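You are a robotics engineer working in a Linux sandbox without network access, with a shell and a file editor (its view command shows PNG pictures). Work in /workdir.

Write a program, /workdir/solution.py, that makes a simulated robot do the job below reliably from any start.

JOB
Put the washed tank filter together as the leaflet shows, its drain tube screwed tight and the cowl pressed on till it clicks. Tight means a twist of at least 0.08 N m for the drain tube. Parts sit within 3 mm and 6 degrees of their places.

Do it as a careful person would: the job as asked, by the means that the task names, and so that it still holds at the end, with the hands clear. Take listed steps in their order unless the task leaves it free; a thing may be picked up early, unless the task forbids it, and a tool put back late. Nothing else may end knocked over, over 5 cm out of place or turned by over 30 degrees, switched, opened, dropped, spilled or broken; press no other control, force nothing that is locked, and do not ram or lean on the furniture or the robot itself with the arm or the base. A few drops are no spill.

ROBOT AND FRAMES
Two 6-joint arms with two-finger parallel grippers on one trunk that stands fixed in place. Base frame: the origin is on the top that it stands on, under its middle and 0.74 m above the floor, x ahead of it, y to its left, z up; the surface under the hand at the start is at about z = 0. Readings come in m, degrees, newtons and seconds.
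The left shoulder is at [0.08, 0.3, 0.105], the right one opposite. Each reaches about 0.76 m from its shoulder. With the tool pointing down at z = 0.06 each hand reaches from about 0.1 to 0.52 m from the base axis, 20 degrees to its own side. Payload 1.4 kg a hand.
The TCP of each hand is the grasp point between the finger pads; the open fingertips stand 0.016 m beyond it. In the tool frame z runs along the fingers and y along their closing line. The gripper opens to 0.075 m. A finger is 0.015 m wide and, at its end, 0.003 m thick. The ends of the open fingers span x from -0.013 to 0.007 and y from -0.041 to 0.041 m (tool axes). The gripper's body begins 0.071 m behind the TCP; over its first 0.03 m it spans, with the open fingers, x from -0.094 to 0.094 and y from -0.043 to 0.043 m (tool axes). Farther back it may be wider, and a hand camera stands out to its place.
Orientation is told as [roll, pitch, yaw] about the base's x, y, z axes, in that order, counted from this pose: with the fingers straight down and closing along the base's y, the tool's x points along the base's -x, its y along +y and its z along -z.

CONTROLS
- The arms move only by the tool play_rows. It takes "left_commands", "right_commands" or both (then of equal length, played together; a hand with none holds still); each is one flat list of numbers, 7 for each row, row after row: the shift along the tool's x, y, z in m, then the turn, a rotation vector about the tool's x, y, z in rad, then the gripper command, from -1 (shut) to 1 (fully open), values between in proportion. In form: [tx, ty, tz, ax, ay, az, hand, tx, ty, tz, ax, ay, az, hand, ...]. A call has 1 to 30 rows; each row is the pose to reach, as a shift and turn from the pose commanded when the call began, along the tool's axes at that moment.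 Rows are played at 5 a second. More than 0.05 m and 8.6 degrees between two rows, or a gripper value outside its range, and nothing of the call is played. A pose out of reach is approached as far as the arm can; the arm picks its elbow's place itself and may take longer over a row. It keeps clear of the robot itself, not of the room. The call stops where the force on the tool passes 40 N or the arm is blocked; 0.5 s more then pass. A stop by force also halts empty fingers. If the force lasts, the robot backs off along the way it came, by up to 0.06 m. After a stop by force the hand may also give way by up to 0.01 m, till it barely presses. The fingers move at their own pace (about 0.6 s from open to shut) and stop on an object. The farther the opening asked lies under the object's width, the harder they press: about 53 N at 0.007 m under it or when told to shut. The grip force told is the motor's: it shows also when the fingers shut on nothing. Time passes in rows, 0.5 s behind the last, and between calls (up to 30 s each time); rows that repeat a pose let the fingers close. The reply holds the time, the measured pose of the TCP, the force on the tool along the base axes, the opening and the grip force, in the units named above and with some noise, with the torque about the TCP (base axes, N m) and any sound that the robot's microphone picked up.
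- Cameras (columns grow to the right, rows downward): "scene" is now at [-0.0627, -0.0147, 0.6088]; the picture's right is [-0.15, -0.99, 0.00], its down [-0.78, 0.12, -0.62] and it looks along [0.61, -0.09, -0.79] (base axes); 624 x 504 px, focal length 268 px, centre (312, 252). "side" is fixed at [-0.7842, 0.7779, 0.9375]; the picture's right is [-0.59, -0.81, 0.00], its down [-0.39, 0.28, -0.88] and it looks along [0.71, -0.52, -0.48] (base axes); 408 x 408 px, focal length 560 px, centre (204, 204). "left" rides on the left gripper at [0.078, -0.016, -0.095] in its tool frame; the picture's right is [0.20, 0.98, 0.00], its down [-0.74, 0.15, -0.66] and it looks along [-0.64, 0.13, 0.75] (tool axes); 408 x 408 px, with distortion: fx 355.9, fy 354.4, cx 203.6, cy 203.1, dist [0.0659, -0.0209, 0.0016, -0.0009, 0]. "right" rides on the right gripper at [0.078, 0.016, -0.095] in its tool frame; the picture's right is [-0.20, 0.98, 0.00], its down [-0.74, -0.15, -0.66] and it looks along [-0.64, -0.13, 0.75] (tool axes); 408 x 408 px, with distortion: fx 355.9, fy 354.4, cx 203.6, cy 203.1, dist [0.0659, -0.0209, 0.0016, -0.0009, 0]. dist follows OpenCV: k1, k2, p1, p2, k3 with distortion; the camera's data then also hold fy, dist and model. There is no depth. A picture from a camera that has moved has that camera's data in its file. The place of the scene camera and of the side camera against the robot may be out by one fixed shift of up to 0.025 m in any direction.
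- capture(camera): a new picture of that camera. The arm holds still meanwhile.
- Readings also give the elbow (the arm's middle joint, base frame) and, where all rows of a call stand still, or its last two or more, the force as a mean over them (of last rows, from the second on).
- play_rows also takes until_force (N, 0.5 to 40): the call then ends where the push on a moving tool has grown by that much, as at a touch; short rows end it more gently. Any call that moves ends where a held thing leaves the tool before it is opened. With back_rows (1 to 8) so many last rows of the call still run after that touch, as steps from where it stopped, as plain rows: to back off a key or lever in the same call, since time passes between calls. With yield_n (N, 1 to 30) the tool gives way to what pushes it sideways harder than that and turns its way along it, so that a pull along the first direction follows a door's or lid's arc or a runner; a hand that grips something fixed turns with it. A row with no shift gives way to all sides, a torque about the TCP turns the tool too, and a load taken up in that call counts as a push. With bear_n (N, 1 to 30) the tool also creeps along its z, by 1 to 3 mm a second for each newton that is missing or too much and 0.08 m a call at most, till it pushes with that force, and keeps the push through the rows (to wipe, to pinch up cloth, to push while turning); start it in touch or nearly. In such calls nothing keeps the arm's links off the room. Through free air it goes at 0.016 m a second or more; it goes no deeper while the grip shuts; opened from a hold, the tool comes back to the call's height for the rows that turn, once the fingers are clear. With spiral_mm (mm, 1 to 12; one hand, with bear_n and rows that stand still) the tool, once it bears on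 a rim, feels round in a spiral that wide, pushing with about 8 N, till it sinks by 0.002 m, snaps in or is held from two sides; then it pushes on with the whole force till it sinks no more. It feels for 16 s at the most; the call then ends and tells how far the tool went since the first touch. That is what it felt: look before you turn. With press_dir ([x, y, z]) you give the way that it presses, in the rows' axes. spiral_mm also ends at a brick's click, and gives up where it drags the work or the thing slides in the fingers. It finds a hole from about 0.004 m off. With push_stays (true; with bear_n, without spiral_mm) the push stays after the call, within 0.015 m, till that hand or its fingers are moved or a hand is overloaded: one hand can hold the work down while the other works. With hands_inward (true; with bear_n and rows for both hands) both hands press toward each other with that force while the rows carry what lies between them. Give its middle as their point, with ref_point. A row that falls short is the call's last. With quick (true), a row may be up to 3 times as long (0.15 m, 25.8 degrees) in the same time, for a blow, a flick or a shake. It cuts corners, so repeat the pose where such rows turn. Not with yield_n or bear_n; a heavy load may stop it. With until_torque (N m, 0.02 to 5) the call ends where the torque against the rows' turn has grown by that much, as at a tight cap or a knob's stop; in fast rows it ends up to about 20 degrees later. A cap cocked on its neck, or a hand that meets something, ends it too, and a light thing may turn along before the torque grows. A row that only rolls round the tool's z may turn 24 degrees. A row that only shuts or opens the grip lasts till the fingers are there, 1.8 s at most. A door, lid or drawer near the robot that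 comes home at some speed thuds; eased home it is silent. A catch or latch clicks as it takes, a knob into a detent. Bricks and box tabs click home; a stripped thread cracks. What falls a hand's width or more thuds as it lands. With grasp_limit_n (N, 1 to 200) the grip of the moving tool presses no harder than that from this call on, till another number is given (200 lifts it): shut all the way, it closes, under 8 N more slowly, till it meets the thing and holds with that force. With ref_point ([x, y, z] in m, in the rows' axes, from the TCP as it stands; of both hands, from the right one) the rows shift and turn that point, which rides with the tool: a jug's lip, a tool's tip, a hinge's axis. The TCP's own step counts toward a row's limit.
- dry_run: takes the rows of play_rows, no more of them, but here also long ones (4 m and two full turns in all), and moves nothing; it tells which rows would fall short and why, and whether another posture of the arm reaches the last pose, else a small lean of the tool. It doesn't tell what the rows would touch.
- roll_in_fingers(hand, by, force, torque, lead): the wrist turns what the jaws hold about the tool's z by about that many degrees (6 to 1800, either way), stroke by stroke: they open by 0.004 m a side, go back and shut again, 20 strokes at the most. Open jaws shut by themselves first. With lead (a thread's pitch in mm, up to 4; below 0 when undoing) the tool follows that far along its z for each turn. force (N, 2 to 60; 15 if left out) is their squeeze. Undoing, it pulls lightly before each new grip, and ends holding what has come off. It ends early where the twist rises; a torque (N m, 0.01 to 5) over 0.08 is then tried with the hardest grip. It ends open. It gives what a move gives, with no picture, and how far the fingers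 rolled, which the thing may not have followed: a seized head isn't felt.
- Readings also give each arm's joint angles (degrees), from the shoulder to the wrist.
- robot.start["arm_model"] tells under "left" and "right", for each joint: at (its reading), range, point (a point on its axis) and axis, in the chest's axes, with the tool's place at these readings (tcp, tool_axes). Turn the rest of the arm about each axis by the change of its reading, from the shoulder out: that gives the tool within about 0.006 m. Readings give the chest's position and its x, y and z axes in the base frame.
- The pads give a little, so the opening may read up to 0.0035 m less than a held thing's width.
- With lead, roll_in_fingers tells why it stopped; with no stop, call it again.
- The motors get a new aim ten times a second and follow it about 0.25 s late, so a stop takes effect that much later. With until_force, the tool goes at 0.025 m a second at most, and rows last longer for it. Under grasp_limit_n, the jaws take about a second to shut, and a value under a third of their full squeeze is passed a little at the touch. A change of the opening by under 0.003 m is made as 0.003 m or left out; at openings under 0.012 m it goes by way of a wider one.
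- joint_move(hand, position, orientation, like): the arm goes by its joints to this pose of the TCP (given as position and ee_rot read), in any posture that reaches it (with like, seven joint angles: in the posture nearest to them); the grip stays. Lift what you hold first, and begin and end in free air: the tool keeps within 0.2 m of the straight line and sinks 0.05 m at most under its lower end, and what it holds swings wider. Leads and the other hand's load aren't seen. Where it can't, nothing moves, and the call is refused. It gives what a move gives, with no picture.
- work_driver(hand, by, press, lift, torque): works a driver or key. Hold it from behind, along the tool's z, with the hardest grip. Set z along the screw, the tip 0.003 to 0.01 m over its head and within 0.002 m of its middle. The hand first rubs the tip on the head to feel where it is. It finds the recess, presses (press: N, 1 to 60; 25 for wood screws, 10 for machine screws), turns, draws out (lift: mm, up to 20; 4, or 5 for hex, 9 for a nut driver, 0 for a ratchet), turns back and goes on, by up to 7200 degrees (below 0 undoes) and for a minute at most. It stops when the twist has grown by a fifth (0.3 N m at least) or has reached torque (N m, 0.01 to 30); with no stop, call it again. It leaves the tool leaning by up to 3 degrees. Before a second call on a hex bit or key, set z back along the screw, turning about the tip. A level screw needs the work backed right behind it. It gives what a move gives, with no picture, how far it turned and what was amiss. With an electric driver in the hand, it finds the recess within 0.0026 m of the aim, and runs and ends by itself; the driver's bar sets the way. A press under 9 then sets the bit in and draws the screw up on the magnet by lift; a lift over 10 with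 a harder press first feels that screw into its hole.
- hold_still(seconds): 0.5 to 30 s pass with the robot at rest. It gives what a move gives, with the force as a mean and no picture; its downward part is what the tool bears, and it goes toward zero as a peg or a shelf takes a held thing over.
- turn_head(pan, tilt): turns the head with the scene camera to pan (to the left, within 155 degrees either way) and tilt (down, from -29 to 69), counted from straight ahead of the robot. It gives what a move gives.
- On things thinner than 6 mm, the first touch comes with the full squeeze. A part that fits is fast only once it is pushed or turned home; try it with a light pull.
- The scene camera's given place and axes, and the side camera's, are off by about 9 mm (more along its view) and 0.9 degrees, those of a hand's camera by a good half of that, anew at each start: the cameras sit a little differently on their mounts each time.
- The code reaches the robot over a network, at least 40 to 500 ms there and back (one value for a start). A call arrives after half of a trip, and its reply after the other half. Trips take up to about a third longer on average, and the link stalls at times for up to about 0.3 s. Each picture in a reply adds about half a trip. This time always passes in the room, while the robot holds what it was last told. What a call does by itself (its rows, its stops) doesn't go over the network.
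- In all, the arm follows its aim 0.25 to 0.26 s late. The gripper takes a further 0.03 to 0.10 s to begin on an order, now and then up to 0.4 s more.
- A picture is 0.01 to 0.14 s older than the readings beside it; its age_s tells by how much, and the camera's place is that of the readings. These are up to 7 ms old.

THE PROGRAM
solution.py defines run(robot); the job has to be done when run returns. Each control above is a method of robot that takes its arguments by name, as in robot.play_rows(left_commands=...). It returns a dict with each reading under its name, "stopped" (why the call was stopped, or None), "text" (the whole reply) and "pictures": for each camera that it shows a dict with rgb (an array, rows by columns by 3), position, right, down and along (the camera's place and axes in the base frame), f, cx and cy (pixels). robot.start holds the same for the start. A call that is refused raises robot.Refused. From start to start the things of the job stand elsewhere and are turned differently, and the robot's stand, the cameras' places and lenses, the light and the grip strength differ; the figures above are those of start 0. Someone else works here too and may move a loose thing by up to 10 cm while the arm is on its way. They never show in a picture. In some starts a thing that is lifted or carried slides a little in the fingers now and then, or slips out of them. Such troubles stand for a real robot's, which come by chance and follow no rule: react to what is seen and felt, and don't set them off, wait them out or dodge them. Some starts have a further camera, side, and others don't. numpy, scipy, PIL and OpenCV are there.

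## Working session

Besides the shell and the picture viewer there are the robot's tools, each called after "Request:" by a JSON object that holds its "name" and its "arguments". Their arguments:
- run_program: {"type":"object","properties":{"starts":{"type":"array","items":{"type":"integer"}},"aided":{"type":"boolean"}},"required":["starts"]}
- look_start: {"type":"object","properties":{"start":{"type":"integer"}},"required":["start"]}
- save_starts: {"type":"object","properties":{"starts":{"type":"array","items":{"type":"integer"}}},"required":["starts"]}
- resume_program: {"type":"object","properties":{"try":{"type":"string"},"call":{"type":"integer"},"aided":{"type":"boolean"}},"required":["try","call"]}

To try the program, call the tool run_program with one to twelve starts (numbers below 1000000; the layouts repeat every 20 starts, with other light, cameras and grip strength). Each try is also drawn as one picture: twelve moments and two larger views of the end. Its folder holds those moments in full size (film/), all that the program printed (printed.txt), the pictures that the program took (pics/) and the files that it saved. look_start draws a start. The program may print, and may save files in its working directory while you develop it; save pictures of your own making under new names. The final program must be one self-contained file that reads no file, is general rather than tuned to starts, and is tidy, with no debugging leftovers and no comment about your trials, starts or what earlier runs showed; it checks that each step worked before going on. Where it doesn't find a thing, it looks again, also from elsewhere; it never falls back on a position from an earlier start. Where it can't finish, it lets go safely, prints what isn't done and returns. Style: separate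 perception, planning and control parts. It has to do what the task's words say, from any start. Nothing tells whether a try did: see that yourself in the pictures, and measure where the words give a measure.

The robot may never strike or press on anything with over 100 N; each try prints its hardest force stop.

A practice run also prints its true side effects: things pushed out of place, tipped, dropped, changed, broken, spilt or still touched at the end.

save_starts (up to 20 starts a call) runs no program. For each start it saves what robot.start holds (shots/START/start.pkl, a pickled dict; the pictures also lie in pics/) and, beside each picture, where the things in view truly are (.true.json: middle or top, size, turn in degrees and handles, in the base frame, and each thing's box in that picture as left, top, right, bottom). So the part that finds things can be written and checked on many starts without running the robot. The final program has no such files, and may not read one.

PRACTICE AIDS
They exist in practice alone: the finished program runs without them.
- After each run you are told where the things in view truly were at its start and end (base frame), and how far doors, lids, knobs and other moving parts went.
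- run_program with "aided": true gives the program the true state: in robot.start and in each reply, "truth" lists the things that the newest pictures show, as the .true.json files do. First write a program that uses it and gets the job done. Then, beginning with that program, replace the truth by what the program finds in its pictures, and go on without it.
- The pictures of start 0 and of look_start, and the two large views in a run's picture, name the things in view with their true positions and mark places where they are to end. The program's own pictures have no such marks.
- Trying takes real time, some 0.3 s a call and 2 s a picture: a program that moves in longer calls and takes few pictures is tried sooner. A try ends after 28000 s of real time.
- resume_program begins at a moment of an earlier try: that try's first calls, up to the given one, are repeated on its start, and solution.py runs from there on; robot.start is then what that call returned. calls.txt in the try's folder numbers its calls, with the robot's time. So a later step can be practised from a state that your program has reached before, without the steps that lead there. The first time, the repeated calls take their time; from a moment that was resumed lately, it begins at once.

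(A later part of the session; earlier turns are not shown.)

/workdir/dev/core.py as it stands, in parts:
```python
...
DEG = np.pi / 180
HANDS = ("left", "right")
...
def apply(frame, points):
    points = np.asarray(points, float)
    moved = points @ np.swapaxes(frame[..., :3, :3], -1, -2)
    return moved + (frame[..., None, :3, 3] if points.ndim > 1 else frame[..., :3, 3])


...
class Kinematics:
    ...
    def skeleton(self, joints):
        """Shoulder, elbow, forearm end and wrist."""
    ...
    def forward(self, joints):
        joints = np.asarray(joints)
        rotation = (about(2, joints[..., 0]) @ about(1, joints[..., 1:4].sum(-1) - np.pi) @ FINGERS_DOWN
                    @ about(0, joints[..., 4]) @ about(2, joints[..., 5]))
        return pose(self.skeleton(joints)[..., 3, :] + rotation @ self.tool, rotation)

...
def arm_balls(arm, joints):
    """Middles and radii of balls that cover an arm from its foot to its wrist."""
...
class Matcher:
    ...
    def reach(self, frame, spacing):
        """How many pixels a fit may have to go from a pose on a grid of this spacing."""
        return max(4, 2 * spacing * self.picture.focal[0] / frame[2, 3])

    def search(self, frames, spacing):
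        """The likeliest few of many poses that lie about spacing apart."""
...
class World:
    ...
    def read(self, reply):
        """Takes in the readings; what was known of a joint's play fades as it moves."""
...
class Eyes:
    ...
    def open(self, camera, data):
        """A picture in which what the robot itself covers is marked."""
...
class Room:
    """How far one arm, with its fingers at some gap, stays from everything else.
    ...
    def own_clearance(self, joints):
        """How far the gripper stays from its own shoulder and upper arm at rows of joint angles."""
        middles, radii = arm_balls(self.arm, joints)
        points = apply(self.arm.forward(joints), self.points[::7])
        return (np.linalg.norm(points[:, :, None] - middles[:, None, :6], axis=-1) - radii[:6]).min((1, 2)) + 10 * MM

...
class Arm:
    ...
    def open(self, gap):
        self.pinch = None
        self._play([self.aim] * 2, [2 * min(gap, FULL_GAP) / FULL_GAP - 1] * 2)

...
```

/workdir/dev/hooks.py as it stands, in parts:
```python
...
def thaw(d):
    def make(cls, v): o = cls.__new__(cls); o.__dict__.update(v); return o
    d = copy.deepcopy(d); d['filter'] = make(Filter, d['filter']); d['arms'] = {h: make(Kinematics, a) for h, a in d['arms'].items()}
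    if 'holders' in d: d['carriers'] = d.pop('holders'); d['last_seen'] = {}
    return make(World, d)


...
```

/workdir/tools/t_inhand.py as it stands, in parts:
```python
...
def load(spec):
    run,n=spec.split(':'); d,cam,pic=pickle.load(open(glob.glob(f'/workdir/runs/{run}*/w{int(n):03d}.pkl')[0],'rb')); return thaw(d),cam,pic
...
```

```bash
cd /workdir; cat dev/hooks.py; ls runs | tail -20
```

```text
# ---------------- development hooks (not part of the final program) ----------------
import pickle, time, re
np.set_printoptions(precision=2, suppress=True, linewidth=200)
DBG = dict(draw=[], quiet=False)


def _wrap(cls, name):
    def deco(f):
        orig = getattr(cls, name)
        setattr(cls, name, lambda self, *a, **k: f(orig, self, *a, **k))
    return deco


def thing_name(thing):
    return next((n for n, t in THINGS.items() if t is thing), 'fingers' if len(thing.shapes) == 1 else 'stack')


def _note(self, s, kind):
    if s is not None:
        o = self.in_view(self.outline(s.frame, self.others), s.frame)
        if len(o.points):
            px, nm = self.picture.draw(o, s.frame)
            DBG['draw'].append((thing_name(self.thing), kind, s, px, self.picture.agreement(px[None], nm[None])[0]))
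    return s


@_wrap(Matcher, 'track')
def _(orig, self, *a, **k): return _note(self, orig(self, *a, **k), 't')


@_wrap(Eyes, '_track')
def _(orig, self, picture, name, placed):  
    n = len(DBG['draw']); DBG['last'] = None
    out = orig(self, picture, name, placed)
    new = DBG['draw'][n:]
    keep = [d for d in new if d[2] is DBG['last']]
    if keep and keep[0] is not new[0]: keep = [(keep[0][0] + '!(%.2f)' % new[0][2].quality,) + keep[0][1:]]
    DBG['draw'][n:] = keep
    return out


@_wrap(Eyes, '_accept')
def _(orig, self, f, s):
    DBG['last'] = s
    return orig(self, f, s)


@_wrap(Eyes, 'find')
def _(orig, self, picture, name, stances, middle, span, *a, **k):
    t = time.process_time(); q = orig(self, picture, name, stances, middle, span, *a, **k); w = self.world
    if q:
        m = self._matcher(picture, name, picture.free); f = self._frame_of(picture, name)(None)
        _note(m, Sighting(f, 0, 0, q, 0, 0), 'S')
    if not DBG['quiet']:
        print('   #%d find %s %s in %s span %.2f -> q%.2f %s (%.1fs)' % (LOG['n'], name, ','.join(s[:2] for s in stances), picture.camera, span, q, fmt(w.frame(name)) if q else '', time.process_time() - t))
    if 'job' in LOG and not LOG.get('looking'):
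        keep = list(DBG['draw']); cv2.imwrite('v%03d_%s_f.jpg' % (LOG['n'], picture.camera), overlay(picture, 1.5 if picture.camera in HANDS else 1.2)[0], [1, 92]); DBG['draw'] = keep
    return q


def overlay(picture, k=1.5, crop=None):
    im = (np.clip(picture.rgb[:, :, ::-1] * 200, 0, 255) * (0.6 + 0.4 * picture.free[..., None])).astype(np.uint8)
    im = cv2.resize(im, None, fx=k, fy=k, interpolation=cv2.INTER_CUBIC)
    text = []
    for name, kind, s, px, ag in DBG['draw']:
        ok = s.quality > Eyes.GOOD and s.surprise < 60
        for (u, v), a in zip(px, ag):
            cv2.circle(im, (int(((u + .5) * k - .5) * 16), int(((v + .5) * k - .5) * 16)), 13, (0, 0, 255) if not ok else (0, 255, 0) if a > .4 else (255, 0, 255), -1, cv2.LINE_AA, 4)
        text.append('%s%s q%.2f n%d s%.0f' % (name, '*' if kind == 'S' else '', s.quality, len(px), s.surprise))
    if crop is not None: im = im[int(crop[1] * k):int(crop[3] * k), int(crop[0] * k):int(crop[2] * k)].copy()
    for i, t in enumerate(text): cv2.putText(im, t, (4, im.shape[0] - 6 - 14 * i), 0, .45, (0, 255, 255), 1, cv2.LINE_AA)
    DBG['draw'] = []
    return im, ' | '.join(text)


def fmt(frame, ref=None):
    f = frame if ref is None else inverse(ref) @ frame
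    return '%s axis %s' % (f[:3, 3] * 1e3, f[:2, 2] / DEG if f[2, 2] > .7 else f[:3, 2])


def freeze(w):
    d = copy.deepcopy(vars(w)); d['filter'] = vars(d['filter']); d['arms'] = {h: vars(a) for h, a in d['arms'].items()}
    return d


def thaw(d):
    def make(cls, v): o = cls.__new__(cls); o.__dict__.update(v); return o
    d = copy.deepcopy(d); d['filter'] = make(Filter, d['filter']); d['arms'] = {h: make(Kinematics, a) for h, a in d['arms'].items()}
    if 'holders' in d: d['carriers'] = d.pop('holders'); d['last_seen'] = {}
    return make(World, d)


LOG = dict(calls=[], looks=0, n=0, t0=time.time())


class Spy:
    def __init__(s, robot): s._r = robot; s.start = robot.start; s.Refused = robot.Refused
    def __getattr__(s, name):
        def call(**k):
            try: r = getattr(s._r, name)(**k)
            finally: LOG['n'] += 1
            LOG['calls'].append((name, k, {a: b for a, b in r.items() if a != 'pictures'}))
            if name == 'capture': LOG['pic'] = r['pictures'][k['camera']]
            elif r.get('stopped') or r.get('heard'):
                print('   #%d %s %s -> STOP %s | HEARD %s' % (LOG['n'], name, {a: b for a, b in k.items() if 'commands' not in a}, r.get('stopped'), r.get('heard')))
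            return r
        return call


@_wrap(Job, '__init__')
def _(orig, self, robot):
    LOG['job'] = self; orig(self, Spy(robot))


@_wrap(Scout, 'look')
def _(orig, self, camera):
    w = self.world; a = w.tool(camera) if camera in HANDS else None; DBG['draw'] = []; before = freeze(w)
    LOG['looking'] = True; out = orig(self, camera); LOG['looks'] += 1; LOG['looking'] = False
    im, tx = overlay(self.picture, 1.5 if camera in HANDS else 1.2); cv2.imwrite('v%03d_%s.jpg' % (LOG['n'], camera), im, [1, 88])
    pickle.dump((before, camera, LOG['pic']), open('w%03d.pkl' % LOG['n'], 'wb'))
    print('  #%d look %s corr %s: %s' % (LOG['n'], camera, None if a is None else difference(w.tool(camera), a)[:3] * 1e3, tx))
    for n in PARTS:
        if w.knows(n) and w.knows('sump') and w.carriers[n] and (n in out or w.holder(n)) and camera in HANDS:
            print('       %s on sump %s' % (n, fmt(w.frame(n), level(w, 'sump', 0))), ('in hand ' + fmt(w.local(n))) if w.holder(n) else '')
    return out


@_wrap(Arm, '_play')
def _(orig, self, aims, grips=None, **k):
    q0, a0 = self.world.joints[self.hand].copy(), self.aim.copy()
    out = orig(self, aims, grips, **k)
    LOG.setdefault('plays', []).append(dict(hand=self.hand, q0=q0, a0=a0, aims=np.array(aims), q1=self.world.joints[self.hand].copy(), ok=out, k=k, held=self.world.carried(self.hand), n=LOG['n']))
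    if LOG.get('pressing'):
        r = self.reply; print('     pressed: tip', (self.fingertips - self.world.frame('sump')[:3, 3]) * 1e3, 'F', r.get(self.hand + '_mean force'), r[self.hand + '_ft_force'], 'T', r[self.hand + '_wrist_torque'], 'lag', (self.aim - self.world.joints[self.hand]) / DEG)
    return out


def _trace(name):
    @_wrap(Arm, name)
    def _(orig, self, *a, **k):
        LOG['depth'] = LOG.get('depth', 0) + 1; n0 = LOG['n']; LOG['pressing'] = name == 'press'
        try: out = orig(self, *a, **k)
        finally: LOG['depth'] -= 1
        if not LOG['depth']:
            r, h = self.reply, self.hand; g = a[0] if a and np.shape(a[0]) == (4, 4) and name != 'swing' else None
            print('  #%d %s %s(%d)%s' % (LOG['n'], h, name, LOG['n'] - n0, '' if out is None else ' -> %s' % out), 'at', self.tool[:3, 3] * 1e3, '' if g is None else 'miss %s' % (difference(self.tool, g) * np.r_[[1e3] * 3, [1 / DEG] * 3]),
                  'F', r[h + '_ft_force'], 'Tz', r[h + '_wrist_torque'][2], 'gap %.1f' % (self.gap * 1e3), r[h + '_grip_force'])
        return out


for _n in ('travel', 'move', 'settle', 'open', 'grasp', 'press', 'swing'): _trace(_n)
_plan_next_move, _plan_strokes, _plan_tamping = plan_next_move, plan_strokes, plan_tamping


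def plan_next_move(world, name, *a, **k):
    t = time.process_time(); g, seat = _plan_next_move(world, name, *a, **k); T = world.frame(name) @ g.tool
    print('GRASP', name, stance_of(world.frame(name)), g.hand, 'cost %.1f' % g.cost, 'tilt %.0f' % (np.arccos(-g.tool[2, 2]) / DEG), 'h %.0f' % (apply(g.tool, [0, 0, FINGERTIP])[2] * 1e3), 'q', (world.arms[g.hand].solve(T)[0] / DEG).round(),
          'home' if seat.mouths else 'REST ' + fmt(seat.frame), '%.1fs' % (time.process_time() - t))
    return g, seat


def plan_strokes(world):
    h, tool, angle = _plan_strokes(world)
    print('STROKES', h, 'tilt %.0f' % (np.arccos(-tool[2, 2]) / DEG), 'angle %.0f' % (angle / DEG), 'q', (world.arms[h].solve(level(world, 'sump', 0) @ tool)[0] / DEG).round())
    return h, tool, angle


def plan_tamping(world, across):
    h, tool = _plan_tamping(world, across)
    print('TAMP', h, 'tilt %.0f' % (np.arccos(-tool[2, 2]) / DEG), 'q', (world.arms[h].solve(level(world, 'sump', 0) @ tool)[0] / DEG).round())
    return h, tool


def _announce(cls, name, save=False):
    @_wrap(cls, name)
    def _(orig, self, *a, **k):
        print('== #%d %s %s  (%.0fs)' % (LOG['n'], name, a[0] if a and isinstance(a[0], str) else '', time.time() - LOG['t0']))
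        if save: checkpoint(LOG['job'], name)
        out = orig(self, *a, **k)
        if out is not None: print('== #%d %s -> %s' % (LOG['n'], name, out))
        return out


for _n in ('fit', 'recover', 'tamp_seal', 'screw_tube', 'put'): _announce(Job, _n, True)
for _n in ('nip', 'leave', 'enter'): _announce(Job, _n)
_announce(Scout, 'locate')


def checkpoint(job, tag=''):
    arms = {h: {k: v for k, v in vars(a).items() if k not in ('robot', 'world', 'kinematics', 'reply')} for h, a in job.arms.items()}
    rest = {k: v for k, v in vars(job).items() if isinstance(v, (set, list, int, float, str, bool, np.bool_))}
    pickle.dump((freeze(job.world), arms, rest, job.scout.oriented), open('ck%03d.pkl' % LOG['n'], 'wb'))


def resume(robot, run, n):
    import glob
    w, arms, rest, oriented = pickle.load(open(glob.glob('/workdir/runs/%s*/ck%03d.pkl' % (run, n))[0], 'rb'))
    job = Job.__new__(Job); spy = Spy(robot); job.world = thaw(w); vars(job).update(rest); LOG['n'] = n; LOG['job'] = job
    job.troubles = (StepFailed, robot.Refused); LOG['calls'] = [None] * n
    if 'left_position' in robot.start: job.world.read(robot.start)
    job.arms = {h: Arm(spy, job.world, h) for h in HANDS}
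    for h in HANDS: vars(job.arms[h]).update(arms[h])
    job.scout = Scout(spy, job.world, job.arms); job.scout.oriented = oriented; job.scout.take_stock = lambda: None
    return job


_run = run


def run(robot):
    import contextlib
    try:
        with open('trace.txt', 'w', buffering=1) as f, contextlib.redirect_stdout(f):
            try: _run(robot)
            finally: print('== end #%d looks %d  %.0fs' % (LOG['n'], LOG['looks'], time.time() - LOG['t0']))
    finally:
        n = 0
        for line in open('trace.txt'):
            m = re.search(r'#(\d+)', line); n = m[1] if m else n
            if re.match(r'Setback|Giving|Not done|The tank|== end|.*nip ->', line): print('#%s' % n, line.strip())
        w = LOG['job'].world
        print(' '.join('%s %s' % (k, np.round(w.local(k)[:3, 3] * 1e3, 1).tolist()) for k in w.carried('sump')))
        pickle.dump({k: v for k, v in LOG.items() if k in ('calls', 'plays')}, open('log.pkl', 'wb'))
017_start5
018_start5
019_start5
020_start5
021_start5
022_start0
023_start1
023_start5
024_start12
024_start14
024_start19
024_start7
025_start41
025_start45
025_start48
025_start49
025_start50
025_start53
025_start56
025_start58
```

```bash
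cd /workdir && sed -n 268,368p src/3_perception.py
```

```text
# ======================================================================================
# Perception: one estimate of the arms' errors, the cameras' mounts and the things' places
# ======================================================================================

class Filter:
    """An iterated Kalman filter over named blocks. A frame_of maps rows of states to frames."""

    def __init__(self):
        self.mean, self.cov, self.blocks = np.zeros(0), np.zeros((0, 0)), {}

    def put(self, name, mean, cov):
        if name not in self.blocks:
            self.blocks[name] = slice(len(self.mean), len(self.mean) + len(mean))
            self.mean, self.cov = np.pad(self.mean, (0, len(mean))), np.pad(self.cov, (0, len(mean)))
        block = self.blocks[name]
        self.cov[block, :] = self.cov[:, block] = 0
        self.mean[block], self.cov[block, block] = mean, cov

    def get(self, name, states=None):
        return (self.mean if states is None else states)[..., self.blocks[name]]

    def loosen(self, name, cov):
        self.cov[self.blocks[name], self.blocks[name]] += cov

    def rewrite(self, name, mean, slope):
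        """Replaces a block by a function of the state with this value and slope."""
        change = np.eye(len(self.mean))
        change[self.blocks[name]] = slope
        self.mean[self.blocks[name]], self.cov = mean, change @ self.cov @ change.T

    def fade(self, name, keep, sigma):
        block = self.blocks[name]
        self.rewrite(name, keep * self.mean[block], keep[:, None] * np.eye(len(self.mean))[block])
        self.loosen(name, np.diag((1 - keep ** 2) * sigma ** 2))

    def linearise(self, frame_of, mean=None):
        size = len(self.mean)
        frames = frame_of((self.mean if mean is None else mean) + 1e-6 * np.eye(size + 1, size, -1))
        return frames[0], difference(frames[1:], frames[0]).T / 1e-6

    def predict(self, frame_of):
        frame, slope = self.linearise(frame_of)
        return frame, slope @ self.cov @ slope.T

    def absorb(self, frame_of, sighting):
        mean = self.mean
        for _ in range(3):
            frame, slope = self.linearise(frame_of, mean)
            slope = sighting.root @ slope
            gain = np.linalg.solve(slope @ self.cov @ slope.T + np.eye(6), slope @ self.cov).T
            miss = sighting.pull - sighting.root @ difference(frame, sighting.frame)
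            mean = self.mean + gain @ (miss + slope @ (mean - self.mean))
        rest = np.eye(len(mean)) - gain @ slope
        self.mean, self.cov = mean, rest @ self.cov @ rest.T + gain @ gain.T


def read_pose(reply, hand):
    rotation = Rotation.from_euler("xyz", reply[hand + "_ee_rot"], degrees=True).as_matrix()
    return pose(reply[hand + "_position"], rotation @ FINGERS_DOWN)


class World:
    """Where the hands, the cameras and the things truly are, as far as readings and pictures tell.

    Each known thing has a carrier that it moves with: a hand, the sump, or None for the table.
    """

    PLAY = np.array([0.12, 0.1, 0.12, 0.15, 0.15, 0.15]) * DEG
    BACKLASH = 0.2 * DEG

    def __init__(self, start):
        self.filter = Filter()
        self.arms = {hand: Kinematics(start, hand) for hand in HANDS}
        self.joints = {hand: self.arms[hand].solve(read_pose(start, hand))[0] for hand in HANDS}
        self.slack = dict.fromkeys(HANDS, 0.0)
        self.gaps, self.carriers, self.anchors, self.last_seen = {}, {}, {}, {}
        self.filter.put("scene", np.zeros(6), spread(18, 1.0))
        for hand in HANDS:
            self.filter.put((hand, "offset"), np.zeros(6), np.eye(6) * (2.2 * DEG) ** 2)
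            self.filter.put((hand, "sag"), np.zeros(3), np.eye(3) * (3 * DEG) ** 2)
            self.filter.put((hand, "backlash"), [self.BACKLASH], [[(0.1 * DEG) ** 2]])
            self.filter.put((hand, "play"), np.zeros(6), np.diag(self.PLAY ** 2))
            self.filter.put((hand, "mount"), np.zeros(6), spread([3, 3, 7], 0.4, CAMERA_MOUNTS[hand][:3, :3]))
        self.read(start)

    def read(self, reply):
        """Takes in the readings; what was known of a joint's play fades as it moves."""
        for hand in HANDS:
            joints = self.arms[hand].solve(read_pose(reply, hand))[0]
            moved = joints - self.joints[hand]
            self.slack[hand] = np.clip(self.slack[hand] + moved[0] / self.BACKLASH, -1, 1)
            self.filter.fade((hand, "play"), np.exp(-np.abs(moved) / (4 * DEG)), self.PLAY)
            self.filter.loosen((hand, "offset"), np.eye(6) * np.linalg.norm(moved) * (0.1 * DEG) ** 2)
            self.joints[hand], self.gaps[hand] = joints, reply[hand + "_finger_gap"]

    def joint_error(self, hand, joints, slack, states=None):
        """True minus read joint angles: fixed offsets, sag under the arm's weight, backlash and play."""
        bones = self.arms[hand].skeleton(joints)
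        levers = (bones[3, :2] - bones[:3, :2]) @ [np.cos(joints[0]), np.sin(joints[0])] - [0.25, 0.2, 0.02]
```

```bash
cd /workdir && ls runs/025_start41 | grep -v '^[vw][0-9]' | head -30; grep -n -A12 'GRASP cowl' runs/025_start41/trace.txt | cut -c1-190 | head -20; grep -n 'pressed' runs/025_start41/trace.txt | tail -14 | cut -c1-220; cat tools/t_plan.py
```

```text
calls.txt
ck004.pkl
ck023.pkl
ck044.pkl
ck069.pkl
ck083.pkl
ck102.pkl
ck116.pkl
ck135.pkl
ck152.pkl
ck179.pkl
ck253.pkl
ck268.pkl
ck288.pkl
ck293.pkl
film
film.png
log.pkl
pics
printed.txt
solution.py
trace.txt
377:GRASP cowl upright left cost 2.9 tilt 35 h 6 q [-69.  -0. 132.  13.   2.   2.] home 0.3s
378-  #255 left open(1) at [170.54 201.64 185.69]  F [0.1, -0.2, 0.2] Tz 0.07 gap 51.0 0.1
379-  #257 left travel(2) at [171.3    7.9   72.74] miss [ 1.05  0.73  0.05  0.21 -0.14  0.22] F [-1.2, 1.2, -0.3] Tz 0.02 gap 51.0 0.0
380-  #258 look left corr [-1.33  0.43 -0.97]: board q0.89 n134 s2 | cowl!(0.71) q0.84 n113 s2
381-  #259 left move(1) at [179.28 -18.54  39.71] miss [ 1.34 -1.98  0.73 -0.34 -0.18 -0.17] F [-0.5, -0.1, 0.1] Tz 0.05 gap 51.0 0.0
382-  #260 look left corr [-0.72  0.17 -0.18]: board q0.93 n101 s2 | cowl q0.74 n139 s4
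383-  #261 left move(1) at [179.57 -24.11  25.69] miss [-0.92  0.31 -1.56  0.18 -0.1   0.04] F [-1.6, 5.1, -1.5] Tz -0.01 gap 51.0 0.1
384-  #263 left settle(2) at [180.65 -24.02  26.02] miss [ 0.16  0.4  -1.23 -0.01  0.1  -0.12] F [-0.2, -0.4, 1.2] Tz 0.02 gap 51.0 0.0
385-  #264 look left corr [ 0.11  0.19 -0.02]: board q0.99 n57 s0 | cowl q0.77 n148 s2
386-  #265 left grasp(1) at [180.65 -23.84  26.  ]  F [-0.4, 0.3, -0.2] Tz -0.01 gap 32.8 31.2
387-  #266 look left corr [ 0.01 -0.02 -0.08]: board q0.99 n58 s0 | cowl q0.84 n98 s0
388-       cowl on sump [   1.99 -212.38    7.41] axis [-0.04  0.16] in hand [ 2.23  0.27 21.11] axis [-0.57 -0.   -0.82]
389-  #267 left move(1) at [180.2  -22.78  60.29] miss [-0.47  1.07 -0.63 -0.05 -0.02 -0.1 ] F [-1.6, 4.3, -2.0] Tz -0.03 gap 32.8 31.5
120:     pressed: tip [ 0.51  0.59 54.23] F [0.16, 0.66, 7.18] [-1.1, -1.7, 6.8] T [-0.02, -0.11, 0.12] lag [-0.35  0.95  1.23 -0.11 -0.21 -0.32]
121:     pressed: tip [ 0.63  0.66 54.46] F None [1.1, -4.6, 2.2] T [0.08, 0.01, 0.06] lag [-0.1   0.15 -0.04  0.03 -0.08 -0.11]
167:     pressed: tip [ 0.19  0.21 95.12] F [-2.14, -0.85, 5.1] [-1.7, -0.1, 5.0] T [0.1, -0.03, 0.05] lag [ 0.    0.57  1.37  0.95  0.17 -0.18]
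168:     pressed: tip [-0.13 -0.92 96.01] F None [-1.2, 2.3, -2.4] T [-0.07, -0.04, -0.03] lag [ 0.37 -0.19  0.28 -0.14  0.09  0.26]
243:     pressed: tip [  0.66   8.44 130.38] F [0.43, 2.36, 4.01] [0.9, 2.5, 3.5] T [-0.17, 0.08, 0.01] lag [-0.2   1.08  1.29  3.38 -0.28 -0.19]
244:     pressed: tip [  0.35   8.83 131.4 ] F None [2.3, 2.9, 2.1] T [0.06, 0.08, 0.09] lag [-0.16  0.09  0.09 -0.08 -0.26  0.02]
417:     pressed: tip [  1.75   0.46 145.32] F None [-2.4, 1.6, 15.9] T [0.0, -0.07, 0.02] lag [-0.34  2.01  3.14  5.6  -0.33 -0.28]
418:     pressed: tip [  1.38  -0.77 147.6 ] F None [1.2, 2.1, 1.2] T [-0.05, 0.03, -0.1] lag [-0.1   0.5   0.09  0.18 -0.46  0.04]
424:     pressed: tip [  1.72   0.32 146.18] F None [-1.7, 2.5, 14.4] T [-0.02, -0.05, -0.03] lag [0.24 2.11 3.58 5.4  0.06 0.04]
425:     pressed: tip [  1.7   -0.5  148.54] F None [0.0, 0.6, -1.2] T [-0.07, -0.05, -0.04] lag [-0.24  0.71 -0.    0.27 -0.45 -0.07]
431:     pressed: tip [  2.15   0.9  145.69] F None [-2.3, 2.2, 12.2] T [-0.12, -0.12, 0.0] lag [ 0.03  1.94  3.35  5.07  0.06 -0.04]
432:     pressed: tip [  2.32  -0.11 147.69] F None [-2.2, -0.7, -3.7] T [-0.08, -0.1, -0.03] lag [-1.32 -0.03  0.32 -0.02 -1.65 -0.75]
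477:     pressed: tip [  1.82   0.23 145.31] F None [-1.0, 1.4, 13.4] T [0.04, -0.18, 0.04] lag [-0.23  1.7   3.27  5.5  -0.29 -0.37]
478:     pressed: tip [  1.55  -0.56 146.86] F None [-1.7, -1.9, 4.0] T [0.04, 0.0, 0.08] lag [-0.11  0.42  0.02  0.15 -0.28  0.27]
exec(open('/workdir/tools/ld.py').read())
import sys
for s in map(int,sys.argv[1:]):
    w=thaw(pickle.load(open(f'/workdir/dev/world{s}.pkl','rb'))); print('==',s,'sump',w.frame('sump')[:2,3],'board',w.frame('board')[:2,3],flush=True)
    for h in HANDS: w.joints[h]=w.arms[h].solve(parking_pose(w,h))[0]
    for h in HANDS:
        for n in ('sump','board'):
            if plan_view(w,h,w.middle(n),.27) is None: print('NO VIEW',h,n)
    for n in ('seal','mesh','basket','tube','cowl'):
        try:
            for k in range(3):
                g,seat=plan_next_move(w,n,[])
                if seat.mouths: break
                w.place(n,seat.frame,spread(1,1))
        except StepFailed as e: print('FAIL',e)
        w.place(n,seat_of(w,n).frame,spread(1,1)); w.hand_over(n,'sump')
        try:
            if n=='seal': t=plan_tamping(w,None)[1]; w.forget('seal'); plan_tamping(w,t)
            if n=='tube': plan_strokes(w); w.place(n,level(w,'sump',14.3),spread(1,1)); w.hand_over(n,'sump')
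        except StepFailed as e: print('FAIL',e)
```

```bash
cd /workdir && cat tools/call.py; python3 tools/call.py 025_start41 57 280 283 286 306 | cut -c1-400 | head -70; sed -n 390,420p runs/025_start41/trace.txt | cut -c1-200
```

```text
import pickle,sys,glob,numpy as np
np.set_printoptions(precision=4,suppress=True,linewidth=200)
run=sorted(glob.glob(f'/workdir/runs/{sys.argv[1]}*'))[0]
L=pickle.load(open(run+'/log.pkl','rb'))['calls']
for n in map(int,sys.argv[2:]):
    name,k,r=L[n-1]; print('#',n,name,{a:(len(b)//7 if 'commands' in a else b) for a,b in k.items()}); print(r.get('text','')[:1500]); print([x for x in r if not x.startswith(('left','right'))])
# 57 play_rows {'left_commands': 17}
clock: 91.9
left_position: [0.1772, 0.1819, 0.0376]
left_ee_rot: [-0.8, 1.1, -64.1]
left_ft_force: [1.5, -0.8, 23.8]
left_wrist_torque: [-0.26, 0.32, 0.06]
left_finger_gap: 0.0398
left_grip_force: 0.1
left_joint angles: [48.8, -9.2, 0.0, 133.5, 56.9, 89.6, -15.2]
left_elbow: [0.045, 0.3171, 0.3658]
left hand out of reach, approached as far as the arm can: row 12 (row 12: the arm would meet the robot's body; short by 0.004 m and 0.0 degrees)
right_position: [0.2562, -0.3427, 0.189]
right_ee_rot: [-0.1, -24.8, -12.1]
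right_ft_force: [0.1, 0.0, 0.7]
right_wrist_torque: [-0.03, 0.01, -0.03]
right_finger_gap: 0.075
right_grip_force: 0.1
right_joint angles: [-12.2, -26.5, 0.0, 110.7, 71.0, 90.1, -0.1]
right_elbow: [-0.0361, -0.279, 0.3411]
left joints allow a turn about the tool's z of: [110.0, 0.0]
chest position: [-0.0001, -0.0001, 0.1049]
chest axes: [[1.0, 0.0, 0.0001], [0.0, 1.0, 0.0001], [-0.0001, -0.0001, 1.0]]
head pan, tilt: [2.9, 56.0]
['stopped', 'text', 'clock', 'chest position', 'chest axes', 'head pan, tilt']
# 280 play_rows {'left_commands': 12}
clock: 508.1
left_position: [0.1739, 0.1894, 0.1549]
left_ee_rot: [-0.5, -34.1, -46.9]
left_ft_force: [-2.4, 1.6, 15.9]
left_wrist_torque: [0.0, -0.07, 0.02]
left_finger_gap: 0.0328
left_grip_force: 30.8
left_joint angles: [41.7, -47.1, 0.0, 129.0, 64.1, 86.6, -4.3]
left_elbow: [-0.0691, 0.4152, 0.2851]
left hand out of reach, approached as far as the arm can: row 8 (row 8: the arm would meet the robot's body; short by 0.007 m and 2.0 degrees)
right_position: [0.2579, -0.3411, 0.1952]
right_ee_rot: [-1.6, -25.6, -11.5]
right_ft_force: [1.3, 0.0, -1.2]
right_wrist_torque: [0.02, 0.01, 0.02]
right_finger_gap: 0.0456
right_grip_force: 0.1
right_joint angles: [-10.1, -26.5, 0.0, 109.5, 71.5, 92.2, 1.3]
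right_elbow: [-0.036, -0.2832, 0.341]
left joints allow a turn about the tool's z of: [0.0, -120.0]
chest position: [-0.0001, -0.0001, 0.1049]
chest axes: [[1.0, 0.0, 0.0001], [0.0, 1.0, 0.0001], [-0.0001, -0.0001, 1.0]]
head pan, tilt: [2.9, 56.0]
['stopped', 'text', 'clock', 'chest position', 'chest axes', 'head pan, tilt']
# 283 play_rows {'left_commands': 16}
clock: 512.8
left_position: [0.1736, 0.1892, 0.1552]
left_ee_rot: [-0.2, -34.2, -47.2]
left_ft_force: [-1.7, 2.5, 14.4]
left_wrist_torque: [-0.02, -0.05, -0.03]
left_finger_gap: 0.0328
left_grip_force: 30.9
left_joint angles: [42.2, -47.2, 0.0, 129.0, 64.1, 87.0, -4.1]
left_elbow: [-0.0691, 0.417, 0.2841]
left hand out of reach, approached as far as the arm can: row 8 (row 8: the arm would meet the robot's body; short by 0.008 m and 2.0 degrees)
right_position: [0.2579, -0.3411, 0.1952]
right_ee_rot: [-1.6, -25.6, -11.5]
right_ft_force: [0.3, 0.6, 0.7]
right_wrist_torque: [0.0, 0.04, 0.01]
right_finger_gap: 0.0456
right_grip_force: 0.1
right_joint angles: [-10.1, -26.5, 0.0, 109.5, 71.5, 92.2, 1.3]
right_elbow: [-0.036, -0.2832, 0.341]
left joints allow a turn about the tool's z of: [0.0, -120.0]
chest position: [-0.0001, -0.0001, 0.1049]
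chest axes: [[1.0, 0.0, 0.0001], [0.0, 1.0, 0.0001], [-0.0001, -0.0001, 1.0]]
  #268 look left corr [ 0.09  0.09 -0.2 ]: board q0.99 n68 s0 | cowl q0.91 n98 s0
       cowl on sump [   1.66 -211.48   41.53] axis [0.   0.27] in hand [ 2.03  0.25 21.31] axis [-0.57 -0.   -0.82]
== #268 put cowl  (664s)
  #270 left travel(2) at [175.25 187.33 195.58] miss [-0.36  0.64  2.1   0.04  0.12 -0.18] F [-0.4, -1.4, 1.5] Tz 0.02 gap 32.8 30.1
  #271 look scene corr None: board q0.86 n129 s0 | basket q0.82 n81 s0 | sump q0.48 n137 s0 | mesh!(0.42) q0.54 n53 s0 | tube q0.49 n38 s0
  #272 look left corr [-0.79 -0.4   0.79]: board q0.82 n88 s2 | basket q0.91 n31 s5 | cowl q0.90 n98 s0 | tube q0.61 n87 s0
       basket on sump [-0.41 -0.65 52.89] axis [0.38 0.2 ] 
       cowl on sump [ -0.2   -0.   177.63] axis [0.18 0.08] in hand [ 1.89  0.27 21.59] axis [-0.57 -0.   -0.82]
       tube on sump [-0.64  1.51 14.88] axis [ 0.51 -0.55] 
== #272 enter cowl  (674s)
  #273 left move(1) at [175.01 187.21 176.83] miss [-0.12  0.18  0.24  0.11  0.05  0.25] F [-0.5, -2.7, 0.9] Tz 0.04 gap 32.8 31.6
  #274 look left corr [-0.06  0.05  0.  ]: basket q0.84 n96 s0 | board q0.78 n89 s1 | cowl q0.78 n98 s0 | tube q0.71 n93 s0
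       basket on sump [-0.41 -0.67 52.89] axis [0.39 0.2 ] 
       cowl on sump [  0.51   0.42 158.08] axis [ 0.01 -0.09] in hand [ 1.86  0.27 21.63] axis [-0.57 -0.   -0.82]
       tube on sump [-0.67  1.5  14.87] axis [ 0.52 -0.54] 
  #275 left settle(1) at [174.95 186.75 174.44] miss [-0.09 -0.35  0.35  0.   -0.18  0.16] F [0.8, -1.0, 0.4] Tz 0.01 gap 32.8 31.6
  #276 look left corr [0.07 0.11 0.04]: basket q0.82 n107 s1 | board q0.80 n89 s1 | cowl q0.86 n98 s0 | tube q0.75 n84 s0
       basket on sump [-0.42 -0.69 52.89] axis [0.4  0.21] 
       cowl on sump [  0.71  -0.03 155.78] axis [-0.27  0.04] in hand [ 1.86  0.27 21.63] axis [-0.57 -0.   -0.82]
       tube on sump [-0.69  1.54 14.85] axis [ 0.52 -0.56] 
  #276 left settle(0) at [175.02 186.86 174.48] miss [ 0.04 -0.24  0.4  -0.04 -0.27  0.16] F [0.8, -1.0, 0.4] Tz 0.01 gap 32.8 31.6
  #277 left move(1) at [176.45 186.08 161.92] miss [ 1.46 -1.02 -0.66 -0.1  -0.02 -0.18] F [-0.2, -0.7, -0.8] Tz -0.04 gap 32.8 30.8
  #278 look left corr [ 0.06 -0.29  0.26]: basket q0.78 n170 s0 | board q0.73 n88 s4 | cowl q0.68 n98 s0 | tube q0.75 n74 s1
       basket on sump [-0.42 -0.7  52.89] axis [0.4  0.21] 
       cowl on sump [  1.78  -0.94 143.55] axis [0.   0.22] in hand [ 2.21  0.22 21.31] axis [-0.58 -0.   -0.82]
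       tube on sump [-0.73  1.5  14.91] axis [ 0.51 -0.51] 
  #279 left move(1) at [176.07 186.1  161.39] miss [ 0.96 -0.9   0.84 -0.47 -0.44  0.05] F [-0.8, -2.1, -3.5] Tz 0.07 gap 32.8 30.9
     pressed: tip [  1.75   0.46 145.32] F None [-2.4, 1.6, 15.9] T [0.0, -0.07, 0.02] lag [-0.34  2.01  3.14  5.6  -0.33 -0.28]
     pressed: tip [  1.38  -0.77 147.6 ] F None [1.2, 2.1, 1.2] T [-0.05, 0.03, -0.1] lag [-0.1   0.5   0.09  0.18 -0.46  0.04]
  #281 left press(2) at [176.67 185.6  160.92] miss [ 1.56 -1.4   0.36 -1.06 -0.8  -0.06] F [1.2, 2.1, 1.2] Tz -0.1 gap 32.8 31.8
  #282 look left corr [0.15 0.07 0.58]: basket q0.74 n168 s1 | board q0.74 n87 s4 | cowl q0.66 n98 s0 | tube q0.74 n74 s1
```

```bash
cd /workdir && cat tools/ld.py | head -30; cat > /tmp/t1.py <<'E'
exec(open('/workdir/tools/ld.py').read())
import glob,re
res=[]
for run in sorted(glob.glob('/workdir/runs/02[345]*')):
    try: L=pickle.load(open(run+'/log.pkl','rb'))
    except Exception as e: print(run,e); continue
    w=thaw(pickle.load(open(sorted(glob.glob(run+'/ck*.pkl'))[0],'rb'))[0])
    rooms={h:Room(w,h,0.04) for h in HANDS}
    lo=1
    for p in L['plays']:
        r=L['calls'][p['n']-1]
        if r is None: continue
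        t=r[2]['text']; m=re.search(r'out of reach.*?row (\d+)(.*)',t)
        c=rooms[p['hand']].own_clearance(p['aims'])*1e3
        if m: print(run[-11:],p['n'],m[1],m[2][:70],c[max(0,int(m[1])-3):int(m[1])+1], (p['aims'][int(m[1])-1]/DEG).round())
        else: lo=min(lo,c.min()/1e3)
    print(run[-11:],'least ok %.1f'%(lo*1e3))
E
python3 /tmp/t1.py
```

```text
import os
exec(compile(open('/workdir/dev/core.py').read()+open('/workdir/dev/hooks.py').read(),'/tmp/all.py','exec'))
open('/tmp/all.py','w').write(open('/workdir/dev/core.py').read()+open('/workdir/dev/hooks.py').read())
def sheet(ims,cols,path='/tmp/s.png'):
    h=max(i.shape[0] for i in ims); w=max(i.shape[1] for i in ims)
    ims=[np.pad(i,((0,h-i.shape[0]),(0,w-i.shape[1]),(0,0))) for i in ims]
    while len(ims)%cols: ims.append(np.zeros_like(ims[0]))
    cv2.imwrite(path,np.vstack([np.hstack(ims[i:i+cols]) for i in range(0,len(ims),cols)]))
def plot(x,y,title='',c=None,size=(260,240),line=False):
    x,y=np.asarray(x,float),np.asarray(y,float); W,H=size; im=np.full((H,W,3),255,np.uint8)
    lo=np.array([x.min(),y.min()]); hi=np.array([x.max(),y.max()]); pad=(hi-lo)*.06+1e-9; lo-=pad; hi+=pad
    P=lambda a,b:(int(30+(a-lo[0])/(hi[0]-lo[0])*(W-34)),int(H-16-(b-lo[1])/(hi[1]-lo[1])*(H-32)))
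    for k in (0,1):
        s=10**np.floor(np.log10((hi[k]-lo[k])/2.5)); s*=max(m for m in (1,2,5) if s*m<=(hi[k]-lo[k])/2.5)
        for v in np.arange(np.ceil(lo[k]/s)*s,hi[k],s):
            a,b=(P(v,lo[1]),P(v,hi[1])) if k==0 else (P(lo[0],v),P(hi[0],v))
            cv2.line(im,a,b,(120,)*3 if abs(v)<s/9 else (220,)*3); cv2.putText(im,'%.3g'%(round(v/s)*s),(a[0]-8,H-4) if k==0 else (0,a[1]+3),0,.33,(0,0,0),1,cv2.LINE_AA)
    for i in range(len(x)):
        col=(0,0,0) if c is None else [(255,0,0),(0,160,0),(0,0,255),(200,0,200),(0,160,200)][int(c[i])%5]
        cv2.circle(im,P(x[i],y[i]),2,col,-1,cv2.LINE_AA)
        if line and i: cv2.line(im,P(x[i-1],y[i-1]),P(x[i],y[i]),(150,)*3)
    cv2.putText(im,title,(34,12),0,.42,(0,0,200),1,cv2.LINE_AA); return im
/023_start1 48 11  (row 11: the arm would meet the robot's body; short by 0.005 m and 0. [-4.29 -5.28 -6.23 -7.13] [-45.  -6. 137.  53.   0.   2.]
/023_start1 69 8  (row 8: the arm would meet the robot's body; short by 0.004 m and 0.0 [4.07 3.02 2.01 1.04] [-47.  -7. 136.  54.   0.   8.]
/023_start1 93 11  (row 11: the arm would meet the robot's body; short by 0.003 m and 0. [11.09 10.25  9.33  8.01] [-49.  -6. 137.  53.   1.  15.]
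/023_start1 122 10  (row 10: the arm would meet the robot's body; short by 0.004 m and 0. [-3.6  -4.66 -5.69 -6.66] [-45.  -6. 137.  53.   0.   2.]
/023_start1 144 8  (row 8: the arm would meet the robot's body; short by 0.004 m and 0.0 [3.62 2.56 1.54 0.56] [-47.  -7. 136.  54.   0.   8.]
/023_start1 165 11  (row 11: the arm would meet the robot's body; short by 0.004 m and 0. [10.59  9.74  8.93  7.62] [-49.  -7. 138.  53.   1.  14.]
/023_start1 184 11  (row 11: the arm would meet the robot's body; short by 0.005 m and 1. [-4.57 -5.58 -6.55 -7.47] [-46.  -6. 137.  53.   0.   2.]
/023_start1 207 8  (row 8: the arm would meet the robot's body; short by 0.005 m and 0.0 [3.63 2.56 1.53 0.54] [-47.  -7. 136.  54.   0.   8.]
/023_start1 230 11  (row 11: the arm would meet the robot's body; short by 0.004 m and 0. [10.7   9.84  9.03  7.73] [-49.  -7. 138.  53.   1.  14.]
/023_start1 255 11  (row 11: the arm would meet the robot's body; short by 0.005 m and 1. [-4.71 -5.7  -6.65 -7.55] [-46.  -6. 137.  53.   0.   2.]
/023_start1 279 9  (row 9: the arm would meet the robot's body; short by 0.005 m and 0.0 [ 2.73  1.7   0.7  -0.25] [-47.  -7. 137.  54.   0.   8.]
/023_start1 301 11  (row 11: the arm would meet the robot's body; short by 0.004 m and 0. [10.61  9.76  8.95  7.71] [-49.  -7. 138.  53.   1.  14.]
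/023_start1 323 11  (row 11: the arm would meet the robot's body; short by 0.005 m and 1. [-4.64 -5.67 -6.64 -7.57] [-46.  -6. 137.  53.  -0.   2.]
/023_start1 348 8  (row 8: the arm would meet the robot's body; short by 0.005 m and 0.0 [3.57 2.5  1.47 0.48] [-47.  -7. 136.  54.   0.   8.]
/023_start1 373 11  (row 11: the arm would meet the robot's body; short by 0.003 m and 0. [10.35  9.5   8.68  7.69] [-49.  -7. 138.  53.   1.  14.]
/023_start1 391 10  (row 10: the arm would meet the robot's body; short by 0.003 m and 0. [-3.54 -4.6  -5.63 -6.6 ] [-46.  -6. 137.  53.  -0.   1.]
/023_start1 415 9  (row 9: the arm would meet the robot's body; short by 0.005 m and 1.0 [ 2.61  1.58  0.59 -0.36] [-47.  -7. 136.  54.   0.   8.]
/023_start1 437 11  (row 11: the arm would meet the robot's body; short by 0.004 m and 0. [10.58  9.72  8.91  7.73] [-49.  -7. 138.  53.   1.  14.]
/023_start1 457 11  (row 11: the arm would meet the robot's body; short by 0.005 m and 1. [-4.57 -5.58 -6.55 -7.46] [-46.  -6. 137.  53.  -0.   2.]
/023_start1 483 8  (row 8: the arm would meet the robot's body; short by 0.003 m and 0.0 [3.6  2.53 1.5  0.51] [-47.  -7. 136.  54.   0.   8.]
/023_start1 505 12  (row 12: the arm would meet the robot's body; short by 0.005 m and 0. [9.92 9.11 8.01 6.71] [-49.  -6. 138.  53.   1.  14.]
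/023_start1 856 5  (row 5: joint 4 at its end (1 is at the shoulder); short by 0.007 m a [92.44 92.05 93.45 92.42] [-60. -26. 110.  90. -21. -67.]
/023_start1 least ok -7.1
/023_start5 least ok 67.5
024_start12 least ok 15.1
024_start14 least ok 35.7
024_start19 least ok 49.9
/024_start7 least ok 27.5
025_start41 57 12  (row 12: the arm would meet the robot's body; short by 0.004 m and 0. [10.45  9.1   7.77  6.46] [-49.  -6. 138.  53.   1.  15.]
025_start41 280 8  (row 8: the arm would meet the robot's body; short by 0.007 m and 2.0 [-2.69 -5.31 -7.62 -9.57] [-42. -45. 133.  70.   3.   4.]
025_start41 283 8  (row 8: the arm would meet the robot's body; short by 0.008 m and 2.0 [ -3.94  -6.59  -8.87 -10.66] [-42. -45. 133.  70.   3.   4.]
025_start41 286 7  (row 7: the arm would meet the robot's body; short by 0.004 m and 1.0 [ -2.56  -5.71  -8.46 -10.7 ] [-42. -45. 133.  70.   3.   4.]
025_start41 306 8  (row 8: the arm would meet the robot's body; short by 0.005 m and 1.0 [-2.77 -5.36 -7.66 -9.6 ] [-42. -45. 133.  70.   3.   4.]
025_start41 least ok 0.1
025_start45 least ok 67.5
025_start48 least ok 67.6
025_start49 least ok 67.5
025_start50 least ok 54.6
025_start53 least ok 66.9
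025_start56 least ok 67.5
025_start58 least ok 57.5
```

```bash
cd /workdir && cat > /tmp/t1.py <<'E'
exec(open('/workdir/tools/ld.py').read())
import glob,re
def oc(room,joints):
    middles, radii = arm_balls(room.arm, joints)
    points = apply(room.arm.forward(joints), room.points)
    d=(np.linalg.norm(points[:, :, None] - middles[:, None, :6], axis=-1) - radii[:6])
    i=np.unravel_index(d[0].argmin(),d[0].shape)
    return d.min((1,2))+.01, room.points[i[0]]*1e3,i[1], d.min(1)*1e3
for run in ['/workdir/runs/023_start1','/workdir/runs/025_start41']:
    L=pickle.load(open(run+'/log.pkl','rb'))
    w=thaw(pickle.load(open(sorted(glob.glob(run+'/ck*.pkl'))[0],'rb'))[0])
    rooms={h:Room(w,h,0.04) for h in HANDS}
    for p in L['plays']:
        r=L['calls'][p['n']-1]
        if r is None: continue
        t=r[2]['text']; m=re.search(r'out of reach.*?row (\d+)(.*)',t)
        if m and p['n']<310 and (p['n']<130 or '41' in run):
            q=p['aims'][int(m[1])-1][None]
            print(run[-11:],p['n'],(q[0]/DEG).round(),*oc(rooms[p['hand']],q), 'wrist',np.linalg.norm(w.arms['left'].skeleton(q)[0,3]-w.arms['left'].base), (w.arms['left'].skeleton(q)[0,3]-w.arms['left'].base)*1e3)
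print(w.arms['left'].base)
E
python3 /tmp/t1.py
```

```text
/023_start1 48 [-45.  -6. 137.  53.   0.   2.] [-0.01] [104.   0. -89.] 1 [[ 43.54 -16.23   2.87  41.12  88.77 136.3 ]] wrist 0.22327938952747128 [ 148.3  -150.29   72.63]
/023_start1 69 [-47.  -7. 136.  54.   0.   8.] [-0.01] [104. -18. -89.] 1 [[ 48.18 -15.01   1.82  36.81  83.72 131.  ]] wrist 0.22618074955917497 [ 144.25 -154.56   80.39]
/023_start1 93 [-49.  -6. 137.  53.   1.  15.] [-0.01] [104. -36. -89.] 1 [[ 40.53 -22.64  -3.3   36.9   85.62 133.67]] wrist 0.22150954323541758 [ 138.18 -157.07   72.82]
/023_start1 122 [-45.  -6. 137.  53.   0.   2.] [-0.01] [104.   0. -89.] 1 [[ 45.17 -15.69   2.84  40.15  87.55 134.99]] wrist 0.22399633065706062 [ 148.06 -150.24   75.39]
025_start41 57 [-49.  -6. 138.  53.   1.  15.] [-0.01] [104. -36. -89.] 1 [[ 38.35 -23.65  -3.38  38.08  87.1  135.28]] wrist 0.22016795781868398 [ 137.26 -157.22   70.13]
025_start41 280 [-42. -45. 133.  70.   3.   4.] [-0.01] [104.   0. -89.] 2 [[ 79.49  10.85 -17.62  -0.68  34.36  79.62]] wrist 0.2146145783764752 [ 77.12 -69.7  187.76]
025_start41 283 [-42. -45. 133.  70.   3.   4.] [-0.01] [104.   0. -89.] 2 [[ 78.25   9.88 -18.87  -1.6   34.3   79.85]] wrist 0.21308154808648952 [ 77.37 -69.82 185.86]
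025_start41 286 [-42. -45. 133.  70.   3.   4.] [-0.01] [104.   0. -89.] 2 [[ 77.73   9.01 -18.46  -0.75  35.58  81.14]] wrist 0.21360310193990667 [ 76.92 -69.71 186.68]
025_start41 306 [-42. -45. 133.  70.   3.   4.] [-0.01] [104.   0. -89.] 2 [[ 79.48  10.83 -17.66  -0.86  34.2   79.49]] wrist 0.2145569089832384 [ 77.64 -69.59 187.52]
[0.06 0.3  0.1 ]
```

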